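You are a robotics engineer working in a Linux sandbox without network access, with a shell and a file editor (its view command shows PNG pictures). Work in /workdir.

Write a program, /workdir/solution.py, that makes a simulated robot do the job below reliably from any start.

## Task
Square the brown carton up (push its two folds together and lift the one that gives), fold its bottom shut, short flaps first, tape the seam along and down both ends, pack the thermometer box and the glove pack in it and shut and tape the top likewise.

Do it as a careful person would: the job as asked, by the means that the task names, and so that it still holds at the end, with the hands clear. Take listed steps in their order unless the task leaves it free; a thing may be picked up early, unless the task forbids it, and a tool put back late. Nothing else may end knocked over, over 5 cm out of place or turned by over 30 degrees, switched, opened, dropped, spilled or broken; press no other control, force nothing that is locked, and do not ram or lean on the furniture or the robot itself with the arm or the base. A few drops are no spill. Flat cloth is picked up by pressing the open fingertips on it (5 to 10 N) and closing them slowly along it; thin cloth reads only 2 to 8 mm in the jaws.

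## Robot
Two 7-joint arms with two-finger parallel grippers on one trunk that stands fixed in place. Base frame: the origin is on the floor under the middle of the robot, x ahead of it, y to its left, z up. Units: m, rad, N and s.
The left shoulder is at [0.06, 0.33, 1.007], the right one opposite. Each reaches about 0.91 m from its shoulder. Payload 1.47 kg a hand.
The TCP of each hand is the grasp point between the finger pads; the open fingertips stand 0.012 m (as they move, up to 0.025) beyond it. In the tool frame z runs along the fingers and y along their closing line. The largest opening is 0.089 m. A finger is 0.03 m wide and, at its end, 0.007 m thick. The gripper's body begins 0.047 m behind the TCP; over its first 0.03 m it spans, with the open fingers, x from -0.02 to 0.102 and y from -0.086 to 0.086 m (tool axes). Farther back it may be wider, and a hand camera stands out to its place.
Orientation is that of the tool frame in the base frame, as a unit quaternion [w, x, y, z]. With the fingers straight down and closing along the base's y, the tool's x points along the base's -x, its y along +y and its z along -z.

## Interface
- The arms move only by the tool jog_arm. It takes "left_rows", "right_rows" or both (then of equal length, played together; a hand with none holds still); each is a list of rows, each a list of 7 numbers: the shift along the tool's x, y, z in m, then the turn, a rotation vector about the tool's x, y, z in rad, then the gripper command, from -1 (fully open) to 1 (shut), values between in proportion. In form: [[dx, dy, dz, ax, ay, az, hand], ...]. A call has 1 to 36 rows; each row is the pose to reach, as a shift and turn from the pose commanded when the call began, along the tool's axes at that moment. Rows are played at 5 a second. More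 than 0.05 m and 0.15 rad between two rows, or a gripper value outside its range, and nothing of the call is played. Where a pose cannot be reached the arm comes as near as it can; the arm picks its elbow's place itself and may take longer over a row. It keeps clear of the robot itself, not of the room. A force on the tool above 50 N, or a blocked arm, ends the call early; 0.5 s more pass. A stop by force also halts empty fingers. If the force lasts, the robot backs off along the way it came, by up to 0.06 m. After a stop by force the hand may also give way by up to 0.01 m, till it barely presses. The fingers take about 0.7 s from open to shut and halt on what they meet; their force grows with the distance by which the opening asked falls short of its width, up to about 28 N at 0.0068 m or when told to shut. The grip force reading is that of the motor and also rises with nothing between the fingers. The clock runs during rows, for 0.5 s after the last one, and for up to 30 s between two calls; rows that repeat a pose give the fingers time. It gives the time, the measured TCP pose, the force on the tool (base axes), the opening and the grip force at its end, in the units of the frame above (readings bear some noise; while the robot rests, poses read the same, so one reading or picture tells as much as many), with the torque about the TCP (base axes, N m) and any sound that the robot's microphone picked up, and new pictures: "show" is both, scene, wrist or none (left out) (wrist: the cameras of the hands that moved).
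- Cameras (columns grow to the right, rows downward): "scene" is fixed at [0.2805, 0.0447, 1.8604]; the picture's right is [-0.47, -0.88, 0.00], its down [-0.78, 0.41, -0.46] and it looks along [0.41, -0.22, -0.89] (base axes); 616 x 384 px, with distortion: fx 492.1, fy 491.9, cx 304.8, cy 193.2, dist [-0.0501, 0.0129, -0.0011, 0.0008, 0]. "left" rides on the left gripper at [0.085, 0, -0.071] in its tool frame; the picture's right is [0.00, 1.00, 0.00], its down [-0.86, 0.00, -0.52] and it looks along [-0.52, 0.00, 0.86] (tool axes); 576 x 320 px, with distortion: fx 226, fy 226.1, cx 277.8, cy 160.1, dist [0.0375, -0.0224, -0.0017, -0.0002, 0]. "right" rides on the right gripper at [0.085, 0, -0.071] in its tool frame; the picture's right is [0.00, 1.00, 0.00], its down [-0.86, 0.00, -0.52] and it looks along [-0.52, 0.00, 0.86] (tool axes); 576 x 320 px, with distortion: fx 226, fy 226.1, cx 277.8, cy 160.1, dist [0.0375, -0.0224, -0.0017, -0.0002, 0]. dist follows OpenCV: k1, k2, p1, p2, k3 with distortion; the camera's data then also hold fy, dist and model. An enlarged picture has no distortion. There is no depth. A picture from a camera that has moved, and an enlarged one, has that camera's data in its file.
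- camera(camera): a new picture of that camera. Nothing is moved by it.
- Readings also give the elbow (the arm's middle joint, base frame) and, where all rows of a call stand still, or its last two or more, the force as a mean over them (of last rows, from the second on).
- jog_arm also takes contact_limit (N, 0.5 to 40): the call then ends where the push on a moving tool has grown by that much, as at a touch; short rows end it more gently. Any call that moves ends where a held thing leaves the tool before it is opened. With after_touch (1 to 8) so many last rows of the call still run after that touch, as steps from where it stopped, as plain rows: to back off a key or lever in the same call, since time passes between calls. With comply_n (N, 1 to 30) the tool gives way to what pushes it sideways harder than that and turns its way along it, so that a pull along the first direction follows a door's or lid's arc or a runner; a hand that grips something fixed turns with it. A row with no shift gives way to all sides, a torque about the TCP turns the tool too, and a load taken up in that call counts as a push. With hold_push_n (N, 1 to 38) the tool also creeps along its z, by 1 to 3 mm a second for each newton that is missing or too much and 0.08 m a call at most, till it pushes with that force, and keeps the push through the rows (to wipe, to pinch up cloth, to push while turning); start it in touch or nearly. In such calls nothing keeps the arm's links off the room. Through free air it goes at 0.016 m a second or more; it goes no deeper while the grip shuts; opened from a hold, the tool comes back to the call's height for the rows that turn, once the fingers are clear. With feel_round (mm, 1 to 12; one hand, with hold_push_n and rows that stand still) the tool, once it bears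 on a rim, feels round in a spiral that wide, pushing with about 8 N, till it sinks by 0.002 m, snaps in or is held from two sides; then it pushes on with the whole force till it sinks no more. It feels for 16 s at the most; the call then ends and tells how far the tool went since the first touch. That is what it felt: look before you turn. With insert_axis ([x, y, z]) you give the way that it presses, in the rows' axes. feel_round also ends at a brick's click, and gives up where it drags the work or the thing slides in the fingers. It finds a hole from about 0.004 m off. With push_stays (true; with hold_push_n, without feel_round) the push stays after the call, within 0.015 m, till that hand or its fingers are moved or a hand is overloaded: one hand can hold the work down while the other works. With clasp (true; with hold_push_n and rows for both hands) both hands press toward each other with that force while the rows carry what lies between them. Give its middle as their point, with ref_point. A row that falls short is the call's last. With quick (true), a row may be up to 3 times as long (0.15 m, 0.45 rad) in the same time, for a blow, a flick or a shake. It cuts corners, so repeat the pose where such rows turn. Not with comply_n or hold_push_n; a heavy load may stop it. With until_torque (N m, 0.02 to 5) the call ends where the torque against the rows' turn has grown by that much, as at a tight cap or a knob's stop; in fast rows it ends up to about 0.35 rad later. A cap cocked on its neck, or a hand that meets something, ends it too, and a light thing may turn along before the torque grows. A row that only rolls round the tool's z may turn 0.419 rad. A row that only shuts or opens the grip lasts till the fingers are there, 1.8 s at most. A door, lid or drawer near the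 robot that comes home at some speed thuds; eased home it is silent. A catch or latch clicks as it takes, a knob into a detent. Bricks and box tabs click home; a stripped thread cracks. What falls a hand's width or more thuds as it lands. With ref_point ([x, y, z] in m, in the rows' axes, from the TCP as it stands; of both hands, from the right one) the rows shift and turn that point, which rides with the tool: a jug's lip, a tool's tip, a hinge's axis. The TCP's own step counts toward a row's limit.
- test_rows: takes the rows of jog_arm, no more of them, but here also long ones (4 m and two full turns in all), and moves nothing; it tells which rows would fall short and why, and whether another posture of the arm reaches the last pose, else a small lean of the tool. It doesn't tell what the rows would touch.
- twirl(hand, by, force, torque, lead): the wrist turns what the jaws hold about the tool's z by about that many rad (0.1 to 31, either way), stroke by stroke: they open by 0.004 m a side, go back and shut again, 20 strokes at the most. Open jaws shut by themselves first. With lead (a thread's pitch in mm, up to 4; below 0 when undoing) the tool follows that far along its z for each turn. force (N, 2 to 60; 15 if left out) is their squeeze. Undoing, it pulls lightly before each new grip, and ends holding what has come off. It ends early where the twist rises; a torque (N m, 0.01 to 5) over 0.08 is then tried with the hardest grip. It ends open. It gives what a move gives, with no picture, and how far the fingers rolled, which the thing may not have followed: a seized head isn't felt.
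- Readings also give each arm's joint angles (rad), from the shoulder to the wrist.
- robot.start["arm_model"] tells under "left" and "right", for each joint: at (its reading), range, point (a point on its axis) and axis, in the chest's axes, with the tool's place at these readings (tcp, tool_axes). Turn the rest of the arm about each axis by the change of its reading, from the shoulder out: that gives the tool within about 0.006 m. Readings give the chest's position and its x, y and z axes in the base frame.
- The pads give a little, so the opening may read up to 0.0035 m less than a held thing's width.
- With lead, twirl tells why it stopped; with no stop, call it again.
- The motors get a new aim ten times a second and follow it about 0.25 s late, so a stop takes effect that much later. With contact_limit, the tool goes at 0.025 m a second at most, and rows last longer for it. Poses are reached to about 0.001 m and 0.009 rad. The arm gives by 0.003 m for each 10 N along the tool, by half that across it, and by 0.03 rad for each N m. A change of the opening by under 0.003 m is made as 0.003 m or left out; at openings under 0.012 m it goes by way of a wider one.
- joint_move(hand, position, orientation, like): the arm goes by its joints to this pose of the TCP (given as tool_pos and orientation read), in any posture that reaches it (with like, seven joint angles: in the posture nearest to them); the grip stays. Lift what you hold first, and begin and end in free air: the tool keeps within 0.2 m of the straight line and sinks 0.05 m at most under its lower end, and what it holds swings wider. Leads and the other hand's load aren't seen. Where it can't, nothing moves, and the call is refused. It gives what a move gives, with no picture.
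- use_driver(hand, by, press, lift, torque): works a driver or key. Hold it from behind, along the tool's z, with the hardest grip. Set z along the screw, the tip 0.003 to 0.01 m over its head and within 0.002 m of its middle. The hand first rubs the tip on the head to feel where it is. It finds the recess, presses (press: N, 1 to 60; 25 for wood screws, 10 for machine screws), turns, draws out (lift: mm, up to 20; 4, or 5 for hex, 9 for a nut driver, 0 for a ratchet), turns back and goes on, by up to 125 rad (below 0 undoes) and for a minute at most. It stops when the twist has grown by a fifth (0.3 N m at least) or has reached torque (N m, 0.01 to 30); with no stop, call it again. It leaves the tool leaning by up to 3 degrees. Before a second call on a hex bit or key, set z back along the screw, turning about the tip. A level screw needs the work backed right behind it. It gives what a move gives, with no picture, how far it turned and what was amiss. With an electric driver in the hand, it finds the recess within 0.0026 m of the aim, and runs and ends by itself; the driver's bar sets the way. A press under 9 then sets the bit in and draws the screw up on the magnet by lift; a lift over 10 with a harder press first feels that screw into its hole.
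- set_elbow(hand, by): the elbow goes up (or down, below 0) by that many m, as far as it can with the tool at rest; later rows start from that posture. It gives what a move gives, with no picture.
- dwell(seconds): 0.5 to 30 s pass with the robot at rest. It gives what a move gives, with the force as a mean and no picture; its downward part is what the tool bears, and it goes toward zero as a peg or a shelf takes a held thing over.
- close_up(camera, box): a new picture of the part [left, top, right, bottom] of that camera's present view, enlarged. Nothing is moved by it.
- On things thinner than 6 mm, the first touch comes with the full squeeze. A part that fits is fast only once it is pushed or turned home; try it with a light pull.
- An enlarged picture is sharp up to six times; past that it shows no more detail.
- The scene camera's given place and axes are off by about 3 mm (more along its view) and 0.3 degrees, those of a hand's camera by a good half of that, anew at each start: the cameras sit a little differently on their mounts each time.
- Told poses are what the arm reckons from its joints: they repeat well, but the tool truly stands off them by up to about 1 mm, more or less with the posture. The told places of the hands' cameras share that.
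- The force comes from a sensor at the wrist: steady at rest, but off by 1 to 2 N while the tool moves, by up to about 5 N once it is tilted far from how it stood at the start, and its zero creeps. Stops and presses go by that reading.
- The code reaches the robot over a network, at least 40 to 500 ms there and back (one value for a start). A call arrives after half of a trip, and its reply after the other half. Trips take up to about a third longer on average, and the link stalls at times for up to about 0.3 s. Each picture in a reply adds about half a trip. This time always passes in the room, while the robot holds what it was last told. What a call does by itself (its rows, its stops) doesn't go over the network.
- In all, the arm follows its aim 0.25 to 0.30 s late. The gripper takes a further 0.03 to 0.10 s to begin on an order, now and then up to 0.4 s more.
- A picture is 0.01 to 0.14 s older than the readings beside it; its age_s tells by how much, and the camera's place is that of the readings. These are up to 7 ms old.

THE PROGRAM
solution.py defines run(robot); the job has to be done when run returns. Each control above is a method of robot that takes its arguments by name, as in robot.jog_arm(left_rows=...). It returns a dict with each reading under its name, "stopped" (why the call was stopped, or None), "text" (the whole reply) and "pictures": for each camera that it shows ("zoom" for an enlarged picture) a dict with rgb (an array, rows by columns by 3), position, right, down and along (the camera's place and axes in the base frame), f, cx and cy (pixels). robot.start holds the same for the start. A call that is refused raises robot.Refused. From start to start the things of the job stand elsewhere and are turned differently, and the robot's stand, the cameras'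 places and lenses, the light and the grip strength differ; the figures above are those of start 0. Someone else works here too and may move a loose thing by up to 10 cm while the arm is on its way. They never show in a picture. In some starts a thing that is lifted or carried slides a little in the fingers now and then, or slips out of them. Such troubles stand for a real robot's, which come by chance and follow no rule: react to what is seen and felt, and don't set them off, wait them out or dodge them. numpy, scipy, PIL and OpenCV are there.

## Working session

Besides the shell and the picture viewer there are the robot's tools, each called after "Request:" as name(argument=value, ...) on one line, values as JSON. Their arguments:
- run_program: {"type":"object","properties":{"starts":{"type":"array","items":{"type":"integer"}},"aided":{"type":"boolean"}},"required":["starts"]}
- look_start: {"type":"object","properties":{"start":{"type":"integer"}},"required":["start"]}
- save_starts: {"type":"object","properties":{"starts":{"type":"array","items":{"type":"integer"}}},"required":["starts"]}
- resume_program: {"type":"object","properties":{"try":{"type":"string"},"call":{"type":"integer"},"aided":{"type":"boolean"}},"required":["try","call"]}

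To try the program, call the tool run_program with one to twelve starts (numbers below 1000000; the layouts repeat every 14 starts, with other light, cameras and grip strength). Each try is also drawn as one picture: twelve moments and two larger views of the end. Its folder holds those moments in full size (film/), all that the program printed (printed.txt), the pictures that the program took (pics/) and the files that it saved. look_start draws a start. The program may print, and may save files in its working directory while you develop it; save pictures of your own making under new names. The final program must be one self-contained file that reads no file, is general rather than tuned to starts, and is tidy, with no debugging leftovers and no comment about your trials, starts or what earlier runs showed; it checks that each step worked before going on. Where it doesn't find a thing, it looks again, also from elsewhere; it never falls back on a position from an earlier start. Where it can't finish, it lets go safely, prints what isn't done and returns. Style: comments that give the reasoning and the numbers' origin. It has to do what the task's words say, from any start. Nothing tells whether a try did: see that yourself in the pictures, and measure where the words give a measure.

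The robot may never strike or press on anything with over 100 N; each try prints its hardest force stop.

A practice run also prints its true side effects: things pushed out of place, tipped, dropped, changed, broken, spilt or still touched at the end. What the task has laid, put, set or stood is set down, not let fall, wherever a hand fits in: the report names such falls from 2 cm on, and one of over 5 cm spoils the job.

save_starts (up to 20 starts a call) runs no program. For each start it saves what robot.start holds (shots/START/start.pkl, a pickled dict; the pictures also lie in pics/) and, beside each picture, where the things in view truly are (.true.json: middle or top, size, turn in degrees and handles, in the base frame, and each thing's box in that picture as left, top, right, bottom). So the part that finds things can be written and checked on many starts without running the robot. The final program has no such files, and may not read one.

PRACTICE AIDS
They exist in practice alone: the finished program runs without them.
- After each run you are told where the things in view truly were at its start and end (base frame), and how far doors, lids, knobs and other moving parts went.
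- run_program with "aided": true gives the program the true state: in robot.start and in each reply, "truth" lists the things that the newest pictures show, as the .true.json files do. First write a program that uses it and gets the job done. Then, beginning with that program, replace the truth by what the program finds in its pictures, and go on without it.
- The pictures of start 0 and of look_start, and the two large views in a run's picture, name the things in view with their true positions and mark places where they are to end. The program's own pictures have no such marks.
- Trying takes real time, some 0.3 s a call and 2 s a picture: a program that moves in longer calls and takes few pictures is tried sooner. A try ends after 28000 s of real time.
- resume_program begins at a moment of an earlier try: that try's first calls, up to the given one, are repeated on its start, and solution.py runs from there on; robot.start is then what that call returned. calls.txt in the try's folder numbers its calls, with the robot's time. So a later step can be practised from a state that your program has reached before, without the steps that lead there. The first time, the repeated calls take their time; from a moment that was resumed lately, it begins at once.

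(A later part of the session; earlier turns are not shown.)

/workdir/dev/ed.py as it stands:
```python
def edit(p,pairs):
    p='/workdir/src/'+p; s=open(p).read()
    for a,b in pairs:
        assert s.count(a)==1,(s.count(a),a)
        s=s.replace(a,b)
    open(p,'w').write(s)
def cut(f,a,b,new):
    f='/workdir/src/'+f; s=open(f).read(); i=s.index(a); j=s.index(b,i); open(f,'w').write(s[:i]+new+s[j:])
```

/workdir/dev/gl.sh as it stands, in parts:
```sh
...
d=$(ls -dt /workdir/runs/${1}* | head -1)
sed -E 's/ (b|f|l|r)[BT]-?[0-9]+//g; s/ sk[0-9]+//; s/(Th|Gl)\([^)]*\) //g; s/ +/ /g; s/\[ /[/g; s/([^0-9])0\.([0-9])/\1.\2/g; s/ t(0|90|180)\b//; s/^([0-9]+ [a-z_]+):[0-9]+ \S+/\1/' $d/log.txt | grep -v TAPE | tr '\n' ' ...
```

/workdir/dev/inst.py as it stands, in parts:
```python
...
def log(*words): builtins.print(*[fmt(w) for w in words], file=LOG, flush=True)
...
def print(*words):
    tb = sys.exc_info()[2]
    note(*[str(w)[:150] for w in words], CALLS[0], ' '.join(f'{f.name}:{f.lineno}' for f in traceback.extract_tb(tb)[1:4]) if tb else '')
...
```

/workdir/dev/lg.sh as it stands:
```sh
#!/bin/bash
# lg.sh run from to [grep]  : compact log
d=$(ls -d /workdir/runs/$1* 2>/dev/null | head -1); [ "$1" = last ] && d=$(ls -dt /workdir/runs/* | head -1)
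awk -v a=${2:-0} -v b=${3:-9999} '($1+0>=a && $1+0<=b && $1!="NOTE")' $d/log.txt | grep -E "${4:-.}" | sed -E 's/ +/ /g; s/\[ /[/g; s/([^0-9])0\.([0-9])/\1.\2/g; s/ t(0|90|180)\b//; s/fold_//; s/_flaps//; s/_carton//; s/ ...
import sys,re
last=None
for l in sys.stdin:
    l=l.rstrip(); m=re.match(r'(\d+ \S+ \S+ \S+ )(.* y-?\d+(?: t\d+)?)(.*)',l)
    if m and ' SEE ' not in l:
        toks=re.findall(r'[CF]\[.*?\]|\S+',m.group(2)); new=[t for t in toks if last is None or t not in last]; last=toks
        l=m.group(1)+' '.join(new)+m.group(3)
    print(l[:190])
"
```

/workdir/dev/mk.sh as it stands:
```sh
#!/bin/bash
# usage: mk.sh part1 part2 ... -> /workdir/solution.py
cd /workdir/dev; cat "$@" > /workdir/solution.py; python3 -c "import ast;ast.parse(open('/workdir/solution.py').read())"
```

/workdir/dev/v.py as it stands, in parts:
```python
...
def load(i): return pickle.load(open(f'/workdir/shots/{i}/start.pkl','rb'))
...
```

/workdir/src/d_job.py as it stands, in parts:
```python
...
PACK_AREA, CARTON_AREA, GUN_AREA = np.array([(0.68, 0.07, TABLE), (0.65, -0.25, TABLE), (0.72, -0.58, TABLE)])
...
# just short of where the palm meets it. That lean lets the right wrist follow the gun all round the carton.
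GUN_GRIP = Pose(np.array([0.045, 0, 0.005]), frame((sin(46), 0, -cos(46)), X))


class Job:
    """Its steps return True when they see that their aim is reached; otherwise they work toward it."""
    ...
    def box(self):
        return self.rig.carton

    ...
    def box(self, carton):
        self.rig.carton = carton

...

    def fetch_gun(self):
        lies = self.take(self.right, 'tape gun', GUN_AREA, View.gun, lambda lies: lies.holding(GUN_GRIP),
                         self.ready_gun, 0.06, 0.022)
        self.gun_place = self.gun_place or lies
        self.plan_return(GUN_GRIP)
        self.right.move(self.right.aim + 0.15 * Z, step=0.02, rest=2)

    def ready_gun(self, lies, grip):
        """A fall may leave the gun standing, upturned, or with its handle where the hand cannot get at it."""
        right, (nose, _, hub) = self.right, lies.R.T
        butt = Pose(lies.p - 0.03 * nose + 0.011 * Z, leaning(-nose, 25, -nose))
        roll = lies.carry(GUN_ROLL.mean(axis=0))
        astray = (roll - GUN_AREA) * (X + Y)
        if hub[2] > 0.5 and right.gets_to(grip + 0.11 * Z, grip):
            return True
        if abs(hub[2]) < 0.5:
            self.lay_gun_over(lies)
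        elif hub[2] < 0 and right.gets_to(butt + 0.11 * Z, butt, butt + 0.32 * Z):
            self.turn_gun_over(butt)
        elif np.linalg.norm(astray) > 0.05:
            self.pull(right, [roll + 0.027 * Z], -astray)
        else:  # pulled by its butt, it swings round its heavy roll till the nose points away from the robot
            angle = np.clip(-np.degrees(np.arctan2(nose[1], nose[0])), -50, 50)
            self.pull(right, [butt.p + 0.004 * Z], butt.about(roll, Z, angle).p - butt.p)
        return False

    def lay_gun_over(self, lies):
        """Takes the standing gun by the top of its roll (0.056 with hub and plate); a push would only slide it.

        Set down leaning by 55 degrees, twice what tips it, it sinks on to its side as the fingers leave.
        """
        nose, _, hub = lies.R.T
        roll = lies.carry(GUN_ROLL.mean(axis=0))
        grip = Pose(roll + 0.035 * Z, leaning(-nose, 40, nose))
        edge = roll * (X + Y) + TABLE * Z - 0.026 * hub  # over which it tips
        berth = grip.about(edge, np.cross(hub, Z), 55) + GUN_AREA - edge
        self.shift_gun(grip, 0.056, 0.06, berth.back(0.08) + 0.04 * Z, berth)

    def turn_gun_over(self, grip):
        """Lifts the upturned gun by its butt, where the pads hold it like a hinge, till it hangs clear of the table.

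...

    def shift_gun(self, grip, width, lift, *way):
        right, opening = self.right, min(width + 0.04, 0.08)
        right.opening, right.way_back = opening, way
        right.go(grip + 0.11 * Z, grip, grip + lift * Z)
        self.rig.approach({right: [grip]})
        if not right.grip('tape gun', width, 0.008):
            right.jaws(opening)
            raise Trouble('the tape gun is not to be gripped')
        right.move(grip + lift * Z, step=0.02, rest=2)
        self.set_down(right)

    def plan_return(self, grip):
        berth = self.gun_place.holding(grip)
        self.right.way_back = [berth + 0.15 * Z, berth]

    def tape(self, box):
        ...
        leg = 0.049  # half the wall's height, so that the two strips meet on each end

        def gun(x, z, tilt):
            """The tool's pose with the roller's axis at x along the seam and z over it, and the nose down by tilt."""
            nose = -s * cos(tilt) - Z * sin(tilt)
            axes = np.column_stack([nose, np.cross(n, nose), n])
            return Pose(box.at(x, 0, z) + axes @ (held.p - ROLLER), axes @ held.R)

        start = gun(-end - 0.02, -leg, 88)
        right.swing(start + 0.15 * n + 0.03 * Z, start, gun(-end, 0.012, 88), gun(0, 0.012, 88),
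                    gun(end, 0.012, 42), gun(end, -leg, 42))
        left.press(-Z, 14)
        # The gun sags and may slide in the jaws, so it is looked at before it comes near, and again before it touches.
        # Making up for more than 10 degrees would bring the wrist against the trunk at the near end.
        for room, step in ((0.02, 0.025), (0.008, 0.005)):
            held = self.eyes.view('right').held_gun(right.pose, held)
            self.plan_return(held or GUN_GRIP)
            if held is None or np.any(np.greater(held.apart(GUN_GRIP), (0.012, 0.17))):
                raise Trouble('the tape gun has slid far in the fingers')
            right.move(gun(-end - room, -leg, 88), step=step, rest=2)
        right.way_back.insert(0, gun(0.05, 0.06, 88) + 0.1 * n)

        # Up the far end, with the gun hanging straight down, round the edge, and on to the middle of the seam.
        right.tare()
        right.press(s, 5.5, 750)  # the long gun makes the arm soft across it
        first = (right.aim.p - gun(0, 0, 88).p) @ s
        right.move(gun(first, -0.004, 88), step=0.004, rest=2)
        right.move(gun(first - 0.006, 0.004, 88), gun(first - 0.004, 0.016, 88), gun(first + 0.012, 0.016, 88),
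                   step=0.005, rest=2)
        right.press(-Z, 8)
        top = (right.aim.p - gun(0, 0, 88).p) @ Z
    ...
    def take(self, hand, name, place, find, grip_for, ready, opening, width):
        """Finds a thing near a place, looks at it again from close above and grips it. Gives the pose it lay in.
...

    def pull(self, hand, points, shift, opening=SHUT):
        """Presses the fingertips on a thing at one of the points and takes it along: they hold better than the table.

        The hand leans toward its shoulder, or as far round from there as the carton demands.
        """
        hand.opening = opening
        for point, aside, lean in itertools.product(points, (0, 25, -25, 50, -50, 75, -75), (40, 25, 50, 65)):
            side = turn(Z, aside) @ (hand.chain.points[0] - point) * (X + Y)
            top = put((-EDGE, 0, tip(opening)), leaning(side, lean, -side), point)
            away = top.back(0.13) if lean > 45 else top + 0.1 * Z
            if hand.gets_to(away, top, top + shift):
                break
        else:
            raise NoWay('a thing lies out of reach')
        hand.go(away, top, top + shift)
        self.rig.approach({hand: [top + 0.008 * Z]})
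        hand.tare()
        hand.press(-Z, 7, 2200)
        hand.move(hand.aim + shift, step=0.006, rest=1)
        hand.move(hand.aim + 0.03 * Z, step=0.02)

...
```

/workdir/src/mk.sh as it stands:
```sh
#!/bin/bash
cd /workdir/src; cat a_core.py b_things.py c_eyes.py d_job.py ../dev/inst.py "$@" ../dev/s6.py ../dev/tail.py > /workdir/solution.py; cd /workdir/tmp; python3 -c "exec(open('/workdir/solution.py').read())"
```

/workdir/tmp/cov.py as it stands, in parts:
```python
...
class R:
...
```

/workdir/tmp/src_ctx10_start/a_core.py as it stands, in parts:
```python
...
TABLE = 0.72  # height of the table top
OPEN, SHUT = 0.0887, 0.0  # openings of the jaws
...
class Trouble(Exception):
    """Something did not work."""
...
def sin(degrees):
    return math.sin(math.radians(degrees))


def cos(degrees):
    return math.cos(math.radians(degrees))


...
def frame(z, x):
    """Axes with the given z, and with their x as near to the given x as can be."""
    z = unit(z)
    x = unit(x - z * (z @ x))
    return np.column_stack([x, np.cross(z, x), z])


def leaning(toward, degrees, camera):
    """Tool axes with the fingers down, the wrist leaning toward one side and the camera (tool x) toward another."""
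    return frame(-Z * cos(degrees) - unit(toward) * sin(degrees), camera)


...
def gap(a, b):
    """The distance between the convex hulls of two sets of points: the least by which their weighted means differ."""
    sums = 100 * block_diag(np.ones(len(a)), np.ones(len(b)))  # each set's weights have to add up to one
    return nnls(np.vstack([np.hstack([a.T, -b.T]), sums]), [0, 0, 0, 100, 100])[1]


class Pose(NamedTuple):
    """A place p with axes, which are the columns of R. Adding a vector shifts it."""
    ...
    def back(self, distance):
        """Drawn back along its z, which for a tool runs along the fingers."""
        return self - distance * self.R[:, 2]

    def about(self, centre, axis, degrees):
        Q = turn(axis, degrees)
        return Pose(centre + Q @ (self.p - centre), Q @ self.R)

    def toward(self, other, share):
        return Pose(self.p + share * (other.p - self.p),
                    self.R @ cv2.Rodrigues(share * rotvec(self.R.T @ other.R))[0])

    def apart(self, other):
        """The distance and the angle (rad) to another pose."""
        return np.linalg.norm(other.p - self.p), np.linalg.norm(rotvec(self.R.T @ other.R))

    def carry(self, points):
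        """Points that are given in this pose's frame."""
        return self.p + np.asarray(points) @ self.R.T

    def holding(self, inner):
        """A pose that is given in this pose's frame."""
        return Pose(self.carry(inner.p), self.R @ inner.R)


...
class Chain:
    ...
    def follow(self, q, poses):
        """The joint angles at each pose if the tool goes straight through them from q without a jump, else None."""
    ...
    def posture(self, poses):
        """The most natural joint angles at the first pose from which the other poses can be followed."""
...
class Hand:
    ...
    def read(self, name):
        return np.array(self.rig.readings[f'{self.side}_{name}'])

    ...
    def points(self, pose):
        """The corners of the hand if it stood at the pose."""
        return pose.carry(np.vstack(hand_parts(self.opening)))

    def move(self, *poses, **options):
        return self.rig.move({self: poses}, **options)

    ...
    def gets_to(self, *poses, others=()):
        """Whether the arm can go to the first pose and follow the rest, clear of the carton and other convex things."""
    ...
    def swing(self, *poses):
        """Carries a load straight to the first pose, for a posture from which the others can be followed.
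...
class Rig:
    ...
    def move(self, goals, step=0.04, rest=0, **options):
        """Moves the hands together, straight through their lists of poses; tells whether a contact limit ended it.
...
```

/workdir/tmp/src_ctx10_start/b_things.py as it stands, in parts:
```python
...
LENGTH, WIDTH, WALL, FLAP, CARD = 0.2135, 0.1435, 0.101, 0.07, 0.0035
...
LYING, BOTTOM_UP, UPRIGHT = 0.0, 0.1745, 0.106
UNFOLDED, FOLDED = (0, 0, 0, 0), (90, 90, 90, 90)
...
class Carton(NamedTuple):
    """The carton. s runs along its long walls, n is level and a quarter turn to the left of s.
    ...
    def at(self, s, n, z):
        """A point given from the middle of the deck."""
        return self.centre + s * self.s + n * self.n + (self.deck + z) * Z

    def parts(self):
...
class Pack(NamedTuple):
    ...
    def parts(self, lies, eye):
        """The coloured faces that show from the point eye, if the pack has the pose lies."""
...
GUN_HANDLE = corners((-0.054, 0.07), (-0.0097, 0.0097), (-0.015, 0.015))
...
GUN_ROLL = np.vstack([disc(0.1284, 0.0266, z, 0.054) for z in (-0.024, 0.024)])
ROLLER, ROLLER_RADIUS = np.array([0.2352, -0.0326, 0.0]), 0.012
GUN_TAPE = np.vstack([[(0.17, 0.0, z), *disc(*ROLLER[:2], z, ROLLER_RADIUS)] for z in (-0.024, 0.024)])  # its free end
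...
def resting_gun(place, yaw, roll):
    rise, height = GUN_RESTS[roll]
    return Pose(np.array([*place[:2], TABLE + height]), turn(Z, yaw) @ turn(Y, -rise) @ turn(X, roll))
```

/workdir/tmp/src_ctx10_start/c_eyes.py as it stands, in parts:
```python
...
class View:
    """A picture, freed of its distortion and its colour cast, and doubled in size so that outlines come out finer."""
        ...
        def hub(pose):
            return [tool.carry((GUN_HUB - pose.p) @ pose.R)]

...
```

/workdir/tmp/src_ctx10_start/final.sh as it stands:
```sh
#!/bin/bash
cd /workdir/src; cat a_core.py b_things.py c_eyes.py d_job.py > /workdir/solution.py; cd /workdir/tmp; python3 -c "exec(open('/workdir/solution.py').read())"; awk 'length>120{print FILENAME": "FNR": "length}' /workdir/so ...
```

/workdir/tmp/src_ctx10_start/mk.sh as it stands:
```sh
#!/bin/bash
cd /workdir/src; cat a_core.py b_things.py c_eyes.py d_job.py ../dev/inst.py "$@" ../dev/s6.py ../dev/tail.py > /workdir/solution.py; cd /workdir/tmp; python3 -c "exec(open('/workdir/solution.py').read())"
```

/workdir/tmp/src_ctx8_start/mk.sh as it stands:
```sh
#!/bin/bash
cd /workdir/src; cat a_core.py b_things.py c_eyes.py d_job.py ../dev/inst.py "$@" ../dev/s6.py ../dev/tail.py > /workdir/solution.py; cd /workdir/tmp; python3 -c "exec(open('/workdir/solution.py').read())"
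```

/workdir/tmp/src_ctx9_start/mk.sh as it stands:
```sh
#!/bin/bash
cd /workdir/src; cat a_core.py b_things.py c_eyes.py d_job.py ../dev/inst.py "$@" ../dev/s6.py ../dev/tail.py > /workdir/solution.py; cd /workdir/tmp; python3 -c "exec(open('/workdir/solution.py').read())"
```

```bash
cd /workdir/src; python3 - <<'EOF'
exec(open('/workdir/dev/ed.py').read())
cut('d_job.py',"    def fetch_gun(self):","    def shift_gun(",'''    def fetch_gun(self):
        lies = self.take(self.right, 'tape gun', GUN_AREA, View.gun, lambda lies: lies.holding(GUN_GRIP),
                         self.ready_gun, 0.06, 0.022)
        self.gun_place = self.gun_place or lies
        self.plan_return(GUN_GRIP)
        self.right.move(self.right.aim + GUN_LIFT * Z, step=0.02, rest=2)

    def ready_gun(self, lies, grip):
        """A fall may leave the gun standing, upturned, or with its handle where the hand cannot get at it."""
        right, (nose, _, hub) = self.right, lies.R.T
        roll, standing = lies.carry(GUN_ROLL.mean(axis=0)), abs(hub[2]) < 0.5
        rim = Pose(roll + 0.035 * Z, leaning(-nose, 40, nose))
        butt = Pose(lies.p - 0.03 * nose + 0.011 * Z, leaning(-nose, 25, -nose))
        astray = (roll - GUN_AREA) * (X + Y)
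        if hub[2] > 0.5 and right.gets_to(grip + 0.11 * Z, grip):
            return True
        if standing and right.gets_to(rim + 0.11 * Z, rim):
            # A push would only slide it. Set down leaning by 55 degrees, twice what tips it, it sinks on to its side.
            edge = roll * (X + Y) + TABLE * Z - 0.026 * hub
            berth = rim.about(edge, np.cross(hub, Z), 55) + GUN_AREA - edge
            self.shift_gun(rim, 0.056, 0.06, berth.back(0.08) + 0.04 * Z, berth)
        elif hub[2] < -0.5 and right.gets_to(butt + 0.11 * Z, butt, butt + 0.32 * Z):
            # Lifted by its butt, it hangs from the pads as from a hinge, and half a turn brings its hub to the front.
            self.shift_gun(butt, 0.022, 0.32, *self.laying_down())
        elif np.linalg.norm(astray) > 0.05:
            self.pull(right, [roll + (0.054 if standing else 0.027) * Z], -astray)
        else:  # pulled by its butt, it swings round its heavy roll till the nose points away from the robot
            angle = np.clip(-np.degrees(np.arctan2(nose[1], nose[0])), -50, 50)
            self.pull(right, [butt.p + 0.004 * Z], butt.about(roll, Z, angle).p - butt.p,
                      others=[lies.carry(GUN_ROLL), lies.carry(GUN_TAPE)])
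        return False

    @staticmethod
    def laying_down():
        """The way for laying a gun down that hangs from its butt: that goes down on a circle round the nose."""
        lies = resting_gun(GUN_AREA - 0.11 * X, 0, 0)
        berth = lies.holding(GUN_GRIP - 0.075 * X)
        arc = [Pose(berth.about(lies.carry(ROLLER), Y, angle).p, berth.R) for angle in range(75, -1, -15)]
        return [arc[0] + 0.06 * Z, *arc]

''')
edit('d_job.py',[
("""GUN_GRIP = Pose(np.array([0.045, 0, 0.005]), frame((sin(46), 0, -cos(46)), X))
""","""GUN_GRIP = Pose(np.array([0.045, 0, 0.005]), frame((sin(46), 0, -cos(46)), X))
GUN_LIFT = 0.07  # it is carried as low as its swing from lying to hanging allows, so that it never falls far
"""),
("self.right.way_back = [berth + 0.15 * Z, berth]","self.right.way_back = [berth + GUN_LIFT * Z, berth]"),
("""        start = gun(-end - 0.02, -leg, 88)
        right.swing(start + 0.15 * n + 0.03 * Z, start, gun(-end, 0.012, 88), gun(0, 0.012, 88),
                    gun(end, 0.012, 42), gun(end, -leg, 42))
""","""        beside = gun(-end - 0.02, GUN_LIFT - box.deck, 88) + 0.17 * n
        right.swing(beside, gun(-end, -leg, 88), gun(-end, 0.012, 88), gun(0, 0.012, 88),
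                    gun(end, 0.012, 42), gun(end, -leg, 42))
"""),
("""            self.plan_return(held or GUN_GRIP)
            if held is None or np.any(np.greater(held.apart(GUN_GRIP), (0.012, 0.17))):
                raise Trouble('the tape gun has slid far in the fingers')
            right.move(gun(-end - room, -leg, 88), step=step, rest=2)
        right.way_back.insert(0, gun(0.05, 0.06, 88) + 0.1 * n)
""","""            if held is None or np.any(np.greater(held.apart(GUN_GRIP), (0.012, 0.17))):
                right.way_back = [beside + 0.11 * Z, *self.laying_down()]
                raise Trouble('the tape gun has slid far in the fingers')
            right.move(gun(-end - room, -leg, 88), step=step, rest=2)
        self.plan_return(held, gun(0.03, 0.04, 88) + 0.1 * n, beside)
"""),
("""    def plan_return(self, grip):""","""    def plan_return(self, grip, *first):"""),
("self.right.way_back = [berth + GUN_LIFT * Z, berth]","self.right.way_back = [*first, berth + GUN_LIFT * Z, berth]"),
("def pull(self, hand, points, shift, opening=SHUT):","def pull(self, hand, points, shift, opening=SHUT, others=()):"),
("hand.gets_to(away, top, top + shift):","hand.gets_to(away, top, top + shift, others=others):"),
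("as far round from there as the carton demands","as far round from there as the carton and the others demand"),
])
EOF
cat > ../tmp/sw.py <<'EOF'
exec(open('/workdir/tmp/cov.py').read().split("if __name__")[0])
import json
places=[]
for i in range(14):
    T={}
    for cam in ('scene','left','right'):
        d=json.load(open(f'/workdir/shots/{i}/pics/000_{cam}.true.json')); T.update({t['name']:t for t in (d if isinstance(d,list) else d.get('things',d))})
    g=T.get('red tape gun')
    if g: h=g['handles'][0]; places.append((h if isinstance(h,list) else h['centre'],g['yaw']))
places+=[((.66,-.68),55),((.66,-.48),-55),((.6,-.42),0),((.6,-.45),50)]
G=[GUN_HANDLE,GUN_ROLL,GUN_TAPE]
for p,yaw in places:
  out=[]
  for deck,cx in ((BOTTOM_UP,.595),(UPRIGHT,.635)):
    j=Job(R); box=j.box=Carton(np.array([cx,-.185,TABLE]),156,deck,90,FOLDED); r=j.right; s,n=box.s,box.n
    grip=resting_gun(p,yaw,0).holding(GUN_GRIP); q=r.chain.follow(r.chain.posture([grip+.11*Z,grip]),[grip,grip+GUN_LIFT*Z])[-1]
    end=(LENGTH+CARD)/2+ROLLER_RADIUS; leg=.049; held=GUN_GRIP
    def gun(x,z,tilt):
        nose=-s*cos(tilt)-Z*sin(tilt); axes=np.column_stack([nose,np.cross(n,nose),n]); return Pose(box.at(x,0,z)+axes@(held.p-ROLLER),axes@held.R)
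    beside=gun(-end-.02,GUN_LIFT-deck,88)+.17*n
    rec=[]
    def mv(*poses): rec.extend(poses)
    r.move=mv; r.aim=grip+GUN_LIFT*Z; j.rig.readings['right_joint angles']=q
    r.swing(beside,gun(-end,-leg,88),gun(-end,.012,88),gun(0,.012,88),gun(end,.012,42),gun(end,-leg,42))
    qq=r.chain.follow(q,rec); ok=qq is not None
    def stats(rec):
        low=min(min(P.carry((g-held.p)@held.R)[:,2].min() for g in G) for P in rec)-TABLE
        hl=min(r.points(P)[:,2].min() for P in rec)-TABLE
        cg=min(gap(P.carry((g-held.p)@held.R),box.parts().reshape(-1,3)) for g in G for P in rec)
        return '%.3f %.3f %.3f'%(low,hl,cg)
    a=stats(rec); rec.clear()
    clear=gun(.03,.04,88)+.1*n
    c=stats([gun(end+.03,.05,70).toward(clear,k) for k in np.linspace(0,1,9)]+[clear.toward(beside,k) for k in np.linspace(0,1,9)])
    q2=r.chain.follow(qq[-1],[gun(0,.012,88),gun(end,-leg,42),clear,beside])[-1]
    r.aim=beside; j.rig.readings['right_joint angles']=q2; r.swing(grip+GUN_LIFT*Z,grip)
    out+=[ok,a,'|',c,'|',stats(rec),r.chain.follow(q2,rec) is not None,'||']
  print(np.round(p[:2],2),yaw,*out,flush=True)
EOF
cd ../tmp; OMP_NUM_THREADS=1 python3 sw.py
```

```text
[ 0.64 -0.57] -5.0 True 0.031 0.096 0.076 | 0.058 0.231 0.017 | 0.030 0.084 0.109 True || True 0.030 0.095 0.076 | 0.058 0.231 0.024 | 0.029 0.084 0.121 True ||
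[ 0.66 -0.68] 55 True 0.028 0.088 0.076 | 0.058 0.231 0.017 | 0.027 0.084 0.108 True || True 0.028 0.088 0.076 | 0.058 0.231 0.024 | 0.026 0.084 0.113 True ||
[ 0.66 -0.48] -55 True 0.034 0.096 0.076 | 0.058 0.231 0.017 | 0.031 0.084 0.084 True || True 0.034 0.096 0.076 | 0.058 0.231 0.024 | 0.032 0.084 0.105 True ||
[ 0.6  -0.42] 0 True 0.032 0.096 0.050 | 0.058 0.231 0.017 | 0.020 0.084 0.063 True || True 0.033 0.096 0.066 | 0.058 0.231 0.024 | 0.019 0.084 0.047 True ||
[ 0.6  -0.45] 50 True 0.030 0.088 0.000 | 0.058 0.231 0.017 | 0.030 0.084 0.000 True || True 0.030 0.088 0.000 | 0.058 0.231 0.024 | 0.031 0.084 0.000 True ||
```

```bash
cd /workdir/src; python3 - <<'EOF'
exec(open('/workdir/dev/ed.py').read())
edit('d_job.py',[("GUN_LIFT = 0.07  # it is carried as low as its swing from lying to hanging allows, so that it never falls far","GUN_LIFT = 0.09  # it is carried low, lest it fall far; swinging from lying to hanging, it dips by 0.05"),
("gun(0.03, 0.04, 88) + 0.1 * n, beside","gun(0.05, 0.05, 88) + 0.12 * n, beside"),
("[beside + 0.11 * Z, *self.laying_down()]","[beside + 0.08 * Z, *self.laying_down()]")])
EOF
sed -i 's/clear=gun(.03,.04,88)+.1\*n/clear=gun(.05,.05,88)+.12*n/' ../tmp/sw.py; cd ../tmp;  OMP_NUM_THREADS=1 python3 sw.py | head -2; cd ../src
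cat > ../tmp/x.py <<'EOF'
RES=(6, BOTTOM_UP, (52,88,52,88), 0.49)
_j2 = Job.__init__
def j2(self, robot):
    _j2(self, robot); self.box = self.box._replace(centre=np.array([0.593,-0.184,TABLE]), yaw=155)
    self.gun_place = resting_gun((0.672,-0.602), 11, 0)
Job.__init__ = j2
EOF
./mk.sh ../dev/res.py ../tmp/x.py
```

```text
[ 0.64 -0.57] -5.0 True 0.050 0.115 0.076 | 0.078 0.251 0.036 | 0.040 0.104 0.107 True || True 0.049 0.115 0.076 | 0.078 0.251 0.037 | 0.039 0.104 0.115 True ||Traceback (most recent call last):
  File "/workdir/tmp/sw.py", line 34, in <module>
    q2=r.chain.follow(qq[-1],[gun(0,.012,88),gun(end,-leg,42),clear,beside])[-1]
       ~~~~~~~~~~~~~~~~~~~~~~~~~~~~~~~~~~~~~~~~~~~~~~~~~~~~~~~~~~~~~~~~~~~~~^^^^
TypeError: 'NoneType' object is not subscriptable
```

Request:
resume_program(try="085_start157", call=159, aided=true)

```text
start 157: the program ran to its end; ended at 631 s after 107 calls; force stops 0; side effects: none; picture: runs/086_start157/film.png
truly, at the start (base frame, m): thermometer box middle [0.724, -0.011, 0.74], turned 2.0 degrees; brown carton inside top [0.661, -0.183, 0.793], turned -117.0 degrees; glove pack middle [0.624, 0.112, 0.739], turned 0.0 degrees; brown carton back bottom flap middle [0.561, -0.289, 0.731], turned to 0.0 degrees (shut 90.0, open 0.0); brown carton right bottom flap middle [0.548, -0.322, 0.724], turned to -0.0 degrees (shut 90.0, open 0.0); brown carton right wall middle [0.622, -0.359, 0.724], turned to 2.0 degrees (shut 90.0, open 0.0); brown carton back wall middle [0.638, -0.328, 0.731], turned to 178.0 degrees (shut 90.0, open 0.0); pleated filter middle [0.65, 0.335, 0.731], turned 180.0 degrees; brown carton front bottom flap middle [0.624, -0.164, 0.722], turned to 0.0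 degrees (shut 90.0, open 0.0); brown carton left bottom flap middle [0.643, -0.134, 0.728], turned to 0.0 degrees (shut 90.0, open 0.0); brown carton right top flap middle [0.695, -0.396, 0.724], turned to -0.0 degrees (shut 90.0, open 0.0); brown carton back top flap middle [0.715, -0.367, 0.731], turned to 0.0 degrees (shut 90.0, open 0.0)
truly, at the end (base frame, m): brown carton middle [0.624, -0.118, 0.841], turned 155.0 degrees; thermometer box middle [0.723, -0.009, 0.74], turned 1.0 degrees; brown carton inside top [0.594, -0.183, 0.886], turned 155.0 degrees; glove pack middle [0.624, 0.112, 0.739], turned 0.0 degrees; brown carton back bottom flap middle [0.572, -0.221, 0.914], turned to 52.1 degrees (shut 90.0, open 0.0); brown carton back wall middle [0.56, -0.247, 0.841], turned to 92.1 degrees (shut 90.0, open 0.0); brown carton right bottom flap middle [0.527, -0.154, 0.889], turned to 88.5 degrees (shut 90.0, open 0.0); brown carton right wall middle [0.495, -0.138, 0.841], turned to 87.9 degrees (shut 90.0, open 0.0); brown carton front bottom flap middle [0.613, -0.144, 0.914], turned to 52.5 degrees (shut 90.0, open 0.0); brown carton left bottom flap middle [0.657, -0.211, 0.889], turned to 88.5 degrees (shut 90.0, open 0.0); brown carton back top flap middle [0.56, -0.247, 0.755], turned to -0.2 degrees (shut 90.0, open 0.0); brown carton right top flap middle [0.495, -0.138, 0.759], turned to -0.0 degrees (shut 90.0, open 0.0); brown carton left wall middle [0.689, -0.227, 0.841], turned to 87.9 degrees (shut 90.0, open 0.0)
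truly, parts that move: brown carton back bottom flap turns from 90 (shut) to 0 (open) degrees: 0 at the start, -5.2 to 89.7 on the way, 52.1 at the end; brown carton right bottom flap turns from 90 (shut) to 0 (open) degrees: -0 at the start, -0 to 93.4 on the way, 88.5 at the end; brown carton right wall turns from 90 (shut) to 0 (open) degrees: 2 at the start, 2 to 104.1 on the way, 87.9 at the end; brown carton back wall turns from 90 (shut) to 0 (open) degrees: 178 at the start, 75.9 to 178 on the way, 92.1 at the end; brown carton front bottom flap turns from 90 (shut) to 0 (open) degrees: 0 at the start, -3.8 to 90.3 on the way, 52.5 at the end; brown carton left bottom flap turns from 90 (shut) to 0 (open) degrees: 0 at the start, 0 to 93.5 on the way, 88.5 at the end; brown carton right top flap turns from 90 (shut) to 0 (open) degrees: -0 at the start, -0 to -0 on the way, -0 at the end; brown carton back top flap turns from 90 (shut) to 0 (open) degrees: 0 at the start, -2.9 to 0.7 on the way, -0.2 at the end
STEPS 106
```

```bash
cd /workdir; dev/lg.sh 086_start157 1 150 | cut -c1-150 | grep -E "Gun|SEE|thud|STOP" | sed -E 's/ (b|f|l|r)[BT]-?[0-9]+//g; s/ sk[0-9]+//; s/(Th|Gl)\([^)]*\) //g'; cd tmp; OMP_NUM_THREADS=1 python3 sw.py 2>&1 | tail -5
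```

```text
2 take:1471 [0,0,0]40 [0,0,0]89 Gun(.793,-.421,.769,168,90)
3 SEE 1 right gun [.881 -.443 .752] y168.4 | [[.884 -.44 .752]] 168.
4 pull:1503 [0,0,0]40 [0,0,0]0 Gun(.793,-.421,.769,168,90) C[.592 -.182 .841] y155
14 pull:1507 [0,0,0]40 [0,0,0]0 Gun(.775,-.462,.747,177,176)
18 SEE 2 right gun [.864 -.486 .741] y177.0 | [[.868 -.484 .741]] 177.
19 pull:1503 [0,0,0]40 [0,0,0]0 Gun(.775,-.462,.747,177,176)
20 pull:1503 [0,0,0]40 [0,0,0]0 Gun(.775,-.462,.747,177,176)
21 pull:1504 [0,0,0]40 [0,0,0]0 Gun(.775,-.462,.747,177,176)
22 pull:1506 [0,0,0]40 [0,0,0]0 Gun(.775,-.462,.747,177,176)
23 pull:1506 [0,0,0]40 [0,0,0]0 Gun(.775,-.462,.747,177,176)
24 pull:1506 [0,0,0]40 [1,0,3]0 Gun(.775,-.462,.747,177,176)
25 pull:1506 [0,0,0]40 [2,0,5]0 Gun(.776,-.462,.747,177,176)
26 pull:1506 [0,0,0]40 [1,0,6]0 Gun(.776,-.462,.747,177,176)
27 pull:1506 [0,0,0]40 [1,0,6]0 Gun(.776,-.462,.747,177,176)
28 pull:1506 [0,0,0]40 [2,0,7]0 Gun(.777,-.462,.747,177,176)
29 pull:1507 [0,0,0]40 [1,0,6]0 Gun(.761,-.590,.749,179,180)
30 pull:1508 [0,0,0]40 [0,0,0]0 Gun(.763,-.591,.747,179,176)
31 take:1486 [0,0,0]40 [0,0,0]89 Gun(.763,-.591,.747,179,176)
32 take:1486 [0,0,0]40 [0,0,0]89 Gun(.763,-.591,.747,179,176)
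33 SEE 3 right gun [.852 -.611 .741] y179.4 | [[.856 -.611 .741]] 179.
34 pull:1503 [0,0,0]40 [0,0,0]0 Gun(.763,-.591,.747,179,176)
35 pull:1503 [0,0,0]40 [0,0,0]0 Gun(.763,-.591,.747,179,176)
36 pull:1504 [0,0,0]40 [0,0,0]0 Gun(.763,-.591,.747,179,176)
37 pull:1506 [0,0,0]40 [0,0,0]0 Gun(.763,-.591,.747,179,176)
38 pull:1506 [0,0,0]40 [0,0,0]0 Gun(.763,-.591,.747,179,176)
39 pull:1506 [0,0,0]40 [1,0,3]0 Gun(.763,-.591,.747,179,176)
40 pull:1506 [0,0,0]40 [2,0,4]0 Gun(.763,-.591,.747,179,176)
41 pull:1506 [0,0,0]40 [1,0,5]0 Gun(.763,-.591,.747,179,176)
42 pull:1506 [0,0,0]40 [1,0,6]0 Gun(.763,-.591,.747,179,176)
43 pull:1506 [0,0,0]40 [2,0,7]0 Gun(.764,-.591,.747,179,176)
44 pull:1507 [0,0,0]40 [-1,1,6]0 Gun(.733,-.623,.747,135,176)
45 pull:1508 [0,0,0]40 [0,0,0]0 Gun(.732,-.624,.747,135,176)
46 take:1486 [0,0,0]40 [0,0,0]89 Gun(.732,-.624,.747,135,176)
47 take:1486 [0,0,0]40 [0,0,0]89 Gun(.732,-.624,.747,135,176)
48 SEE 4 right gun [.781 -.703 .741] y134.5 | [[.785 -.702 .741]] 135.
49 pull:1503 [0,0,0]40 [0,0,0]0 Gun(.732,-.624,.747,135,176)
50 pull:1503 [0,0,0]40 [0,0,0]0 Gun(.732,-.624,.747,135,176)
51 pull:1504 [0,0,0]40 [0,0,0]0 Gun(.732,-.624,.747,135,176)
52 pull:1506 [0,0,0]40 [0,0,0]0 Gun(.732,-.624,.747,135,176)
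53 pull:1506 [0,0,0]40 [0,0,0]0 Gun(.732,-.624,.747,135,176)
54 pull:1506 [0,0,0]40 [1,0,3]0 Gun(.733,-.624,.747,135,176)
55 pull:1506 [0,0,0]40 [1,0,4]0 Gun(.733,-.624,.747,134,176)
56 pull:1506 [0,0,0]40 [1,0,5]0 Gun(.733,-.624,.747,134,176)
57 pull:1506 [0,0,0]40 [1,0,5]0 Gun(.733,-.624,.747,134,176)
58 pull:1506 [0,0,0]40 [2,0,6]0 Gun(.733,-.624,.747,135,176)
59 pull:1507 [0,0,0]40 [-1,1,8]0 Gun(.686,-.626,.747,93,176)
60 pull:1508 [0,0,0]40 [0,0,0]0 Gun(.686,-.626,.747,93,176)
61 take:1486 [0,0,0]40 [0,0,0]89 Gun(.686,-.626,.747,93,176)
62 take:1486 [0,0,0]40 [0,1,0]89 Gun(.686,-.626,.747,93,176)
63 SEE 5 right gun [.671 -.722 .741] y92.0 | [[.673 -.72 .741]] 93.
64 pull:1503 [0,0,0]40 [0,0,0]0 Gun(.686,-.626,.747,93,176)
65 pull:1503 [0,0,0]40 [0,0,0]0 Gun(.686,-.626,.747,93,176)
66 pull:1504 [0,0,0]40 [0,0,0]0 Gun(.686,-.626,.747,93,176)
67 pull:1506 [0,0,0]40 [0,0,0]0 Gun(.686,-.626,.747,93,176)
68 pull:1506 [0,0,0]40 [0,0,0]0 Gun(.686,-.626,.747,93,176)
69 pull:1506 [0,0,0]40 [0,-1,3]0 Gun(.686,-.626,.747,93,176)
70 pull:1506 [0,0,0]40 [0,-1,4]0 Gun(.687,-.626,.747,93,176)
71 pull:1506 [0,0,0]40 [2,-1,7]0 Gun(.687,-.627,.747,93,176)
72 pull:1507 [0,0,0]40 [-1,0,7]0 Gun(.659,-.599,.747,48,176)
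73 pull:1508 [0,0,0]40 [0,0,0]0 Gun(.659,-.599,.747,48,176)
74 take:1486 [0,0,0]40 [0,0,0]89 Gun(.659,-.599,.747,48,176)
75 take:1486 [0,0,0]40 [0,0,0]89 Gun(.659,-.599,.747,48,176)
76 SEE 6 right gun [.579 -.662 .741] y47.3 | [[.584 -.657 .741]] 48.
77 shift_gun:1229 [0,0,0]40 [0,0,0]62 Gun(.659,-.599,.747,48,176)
78 shift_gun:1229 [0,0,0]40 [0,0,0]62 Gun(.659,-.599,.747,48,176)
79 shift_gun:1230 [0,0,0]40 [0,0,0]62 Gun(.659,-.599,.747,48,176)
80 shift_gun:1231 [0,0,0]40 [0,0,0]22 Gun(.660,-.600,.747,47,176)
81 shift_gun:1234 [0,0,0]40 [0,0,-4]22 Gun(.638,-.622,.967,48,135)
82 set_down:1514 [0,0,0]40 [0,0,-4]22 Gun(.847,-.563,.939,0,63)
83 set_down:1514 [0,0,0]40 [0,0,-4]22 Gun(.848,-.563,.880,-1,64)
84 set_down:1514 [0,0,0]40 [-2,0,1]22 Gun(.788,-.566,.862,-2,62)
85 set_down:1514 [1,0,0]40 [1,1,4]22 Gun(.762,-.567,.842,-2,45)
86 set_down:1514 [0,0,0]40 [1,1,2]22 Gun(.741,-.565,.815,-1,28)
87 set_down:1514 [0,0,0]40 [-1,0,0]22 Gun(.727,-.565,.781,-1,13)
88 set_down:1515 [0,0,0]40 [0,0,0]22 Gun(.719,-.564,.756,0,3)
89 set_down:1516 [0,0,0]40 [0,0,-1]22 Gun(.719,-.564,.749,0,0) STOP  7 (right hand)
90 set_down:1517 [0,0,0]40 [0,0,0]47 Gun(.719,-.564,.749,0,0)
91 set_down:1518 [0,0,0]40 [0,0,0]47 Gun(.719,-.564,.749,0,0)
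92 take:1486 [0,0,0]40 [0,0,0]89 Gun(.719,-.564,.749,0,0)
93 take:1486 [0,0,0]40 [0,0,0]89 Gun(.719,-.564,.749,0,0)
94 SEE 7 right gun [.623 -.583 .749] y-.6 | [[.625 -.581 .749]] 0.
95 take:1482 [0,0,0]40 [0,0,0]60 Gun(.719,-.564,.749,0,0)
96 take:1482 [0,0,0]40 [0,0,0]60 Gun(.719,-.564,.749,0,0)
97 SEE 8 right gun [.627 -.579 .749] y-.3 | [[.625 -.581 .749]] 0.
98 take:1477 [0,0,0]40 [0,0,0]60 Gun(.719,-.564,.749,0,0)
99 take:1478 [0,0,0]40 [0,0,0]60 Gun(.719,-.564,.749,0,0)
100 take:1478 [0,0,0]40 [-1,0,0]22 Gun(.719,-.562,.749,-1,0)
101 fetch_gun:1191 [0,0,0]40 [0,0,-4]22 Gun(.719,-.562,.838,-1,0)
102 set_down:1514 [0,0,0]40 [0,0,-4]22 Gun(.759,-.568,.838,11,0)
103 set_down:1515 [0,0,0]40 [0,0,-4]22 Gun(.759,-.568,.773,11,0)
104 set_down:1516 [0,0,0]40 [0,0,-2]22 Gun(.760,-.568,.749,11,0) STOP  11 (right hand): 
105 set_down:1517 [0,0,0]40 [0,0,0]47 Gun(.760,-.568,.749,11,0)
106 set_down:1518 [0,0,0]40 [0,0,0]47 Gun(.760,-.568,.749,11,0)
Traceback (most recent call last):
  File "/workdir/tmp/sw.py", line 34, in <module>
    q2=r.chain.follow(qq[-1],[gun(0,.012,88),gun(end,-leg,42),clear,beside])[-1]
       ~~~~~~~~~~~~~~~~~~~~~~~~~~~~~~~~~~~~~~~~~~~~~~~~~~~~~~~~~~~~~~~~~~~~~^^^^
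TypeError: 'NoneType' object is not subscriptable
```

```bash
cd /workdir/tmp; python3 - <<'EOF'
s=open('sw.py').read()
s=s.replace("    q2=r.chain.follow(qq[-1],[gun(0,.012,88),gun(end,-leg,42),clear,beside])[-1]","""    q2=qq[-1]
    for P in [gun(-end,-leg,88),gun(-end,.012,88),gun(0,.012,88),gun(end,.012,42),gun(end,-leg,42),gun(end+.025,-leg,56),gun(end+.03,.05,70),clear,beside]:
        z=r.chain.follow(q2,[P]); print('   ',deck,np.round(P.p,3),None if z is None else np.round(z[-1],2)); q2=q2 if z is None else z[-1]""")
s=s.replace("for p,yaw in places:","for p,yaw in places[:2]:")
open('sw2.py','w').write(s)
EOF
OMP_NUM_THREADS=1 python3 sw2.py
```

```text
    0.1745 [ 0.727 -0.249  1.037] [-0.58  0.53  0.68  1.48  0.46  0.94  1.73]
    0.1745 [ 0.727 -0.249  1.098] [-0.56  0.51  0.68  1.33  0.42  1.07  1.82]
    0.1745 [ 0.617 -0.2    1.098] [-0.77  0.04  0.79  1.85  0.78  1.01  1.65]
    0.1745 [ 0.374 -0.092  1.058] [-0.17 -1.32  0.94  2.85  1.62  0.59  1.29]
    0.1745 [ 0.374 -0.092  0.997] [-0.17 -1.29  1.17  2.9   1.96  0.53  1.13]
    0.1745 [ 0.388 -0.098  1.021] [-0.23 -1.13  0.87  2.82  1.6   0.69  1.29]
    0.1745 [ 0.424 -0.114  1.134] [-0.41 -0.9   0.55  2.45  1.15  1.04  1.55]
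    0.1745 [ 0.522 -0.289  1.136] [-0.63 -0.27  0.32  2.01  0.87  1.35  1.48]
    0.1745 [ 0.676 -0.413  1.001] [-0.63  0.45  0.32  1.54  0.69  1.17  1.35]
    0.106 [ 0.767 -0.249  0.968] [-0.49  0.73  0.63  1.36  0.39  0.87  1.71]
    0.106 [ 0.767 -0.249  1.029] [-0.47  0.69  0.63  1.25  0.37  0.99  1.79]
    0.106 [ 0.657 -0.2    1.029] [-0.68  0.27  0.79  1.83  0.66  0.82  1.64]
    0.106 [ 0.414 -0.092  0.989] [-0.27 -0.92  1.1   2.75  2.2   0.35  0.65]
    0.106 [ 0.414 -0.092  0.928] [-0.44 -0.98  1.35  2.78  2.52  0.48  0.49]
    0.106 [ 0.428 -0.098  0.953] [-0.34 -0.71  1.03  2.73  2.04  0.44  0.75]
    0.106 [ 0.464 -0.114  1.066] [-0.28 -0.65  0.59  2.51  1.21  0.73  1.41]
    0.106 [ 0.562 -0.289  1.067] [-0.53 -0.11  0.31  2.05  0.87  1.16  1.4 ]
    0.106 [ 0.716 -0.413  1.001] [-0.54  0.59  0.26  1.33  0.67  1.21  1.41]
[ 0.64 -0.57] -5.0 True 0.050 0.115 0.076 | 0.078 0.251 0.036 | 0.040 0.104 0.107 True || True 0.049 0.115 0.076 | 0.078 0.251 0.037 | 0.039 0.104 0.114 True ||
    0.1745 [ 0.727 -0.249  1.037] [ 0.14  0.47 -0.29  1.43  0.95  1.15  1.5 ]
    0.1745 [ 0.727 -0.249  1.098] [ 0.12  0.46 -0.31  1.29  0.91  1.26  1.61]
    0.1745 [ 0.617 -0.2    1.098] [ 0.3   0.03 -0.29  1.85  0.82  1.04  1.63]
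    0.1745 [ 0.374 -0.092  1.058] [ 0.4  -0.86  0.53  2.96  0.79 -0.05  1.81]
    0.1745 [ 0.374 -0.092  0.997] [ 0.64 -0.56  0.39  3.05  0.76 -0.45  1.84]
    0.1745 [ 0.388 -0.098  1.021] [ 0.56 -0.73  0.24  2.93  0.77  0.    1.79]
    0.1745 [ 0.424 -0.114  1.134] [ 0.3  -0.72  0.12  2.51  0.63  0.65  1.89]
    0.1745 [ 0.522 -0.289  1.136] [ 0.27 -0.29 -0.43  2.04  0.66  1.2   1.61]
    0.1745 [ 0.676 -0.413  1.001] [ 0.06  0.5  -0.6   1.51  1.07  1.41  1.19]
    0.106 [ 0.767 -0.249  0.968] [ 0.12  0.67 -0.29  1.3   1.03  1.12  1.44]
    0.106 [ 0.767 -0.249  1.029] [ 0.11  0.64 -0.31  1.2   0.98  1.21  1.55]
    0.106 [ 0.657 -0.2    1.029] [ 0.31  0.21 -0.32  1.8   0.95  0.98  1.49]
    0.106 [ 0.414 -0.092  0.989] [ 0.03 -0.57  0.72  2.62  2.71  0.08 -0.19]
    0.106 [ 0.414 -0.092  0.928] [-0.22 -0.55  0.98  2.7   2.91  0.28 -0.31]
    0.106 [ 0.428 -0.098  0.953] [ 0.25 -0.37  0.44  2.61  2.39  0.08  0.13]
    0.106 [ 0.464 -0.114  1.066] None
    0.106 [ 0.562 -0.289  1.067] [ 0.31 -0.12 -0.49  2.06  0.78  1.09  1.46]
    0.106 [ 0.716 -0.413  1.001] [ 0.    0.64 -0.57  1.3   1.11  1.45  1.25]
[ 0.66 -0.68] 55 True 0.048 0.108 0.076 | 0.078 0.251 0.036 | 0.044 0.104 0.110 True || True 0.048 0.108 0.076 | 0.078 0.251 0.037 | 0.045 0.104 0.114 True ||
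```

```bash
cd /workdir/src; ./mk.sh; cat > ../dev/sum.py <<'EOF'
#!/usr/bin/env python3
"""gun states after slips"""
import sys,re,glob
for d in sorted(glob.glob('/workdir/runs/%s*'%sys.argv[1])):
    L=open(d+'/log.txt').read().split('\n')
    for i,l in enumerate(L):
        if l.startswith('NOTE While') and ('slipped' in l or 'slid far' in l):
            ctx=[x for x in L[max(0,i-4):i] if 'STOP' in x]; g=None
            for x in L[i:i+60]:
                m=re.search(r'Gun\((.*?)\)',x)
                if m: g=m.group(1); break
            print(d[14:], l[21:70], l.split()[-1], (re.search(r'row \d+',ctx[0]) or [''])[0] if ctx else '', g)
EOF
chmod +x ../dev/sum.py
```

```text
(no output)
```

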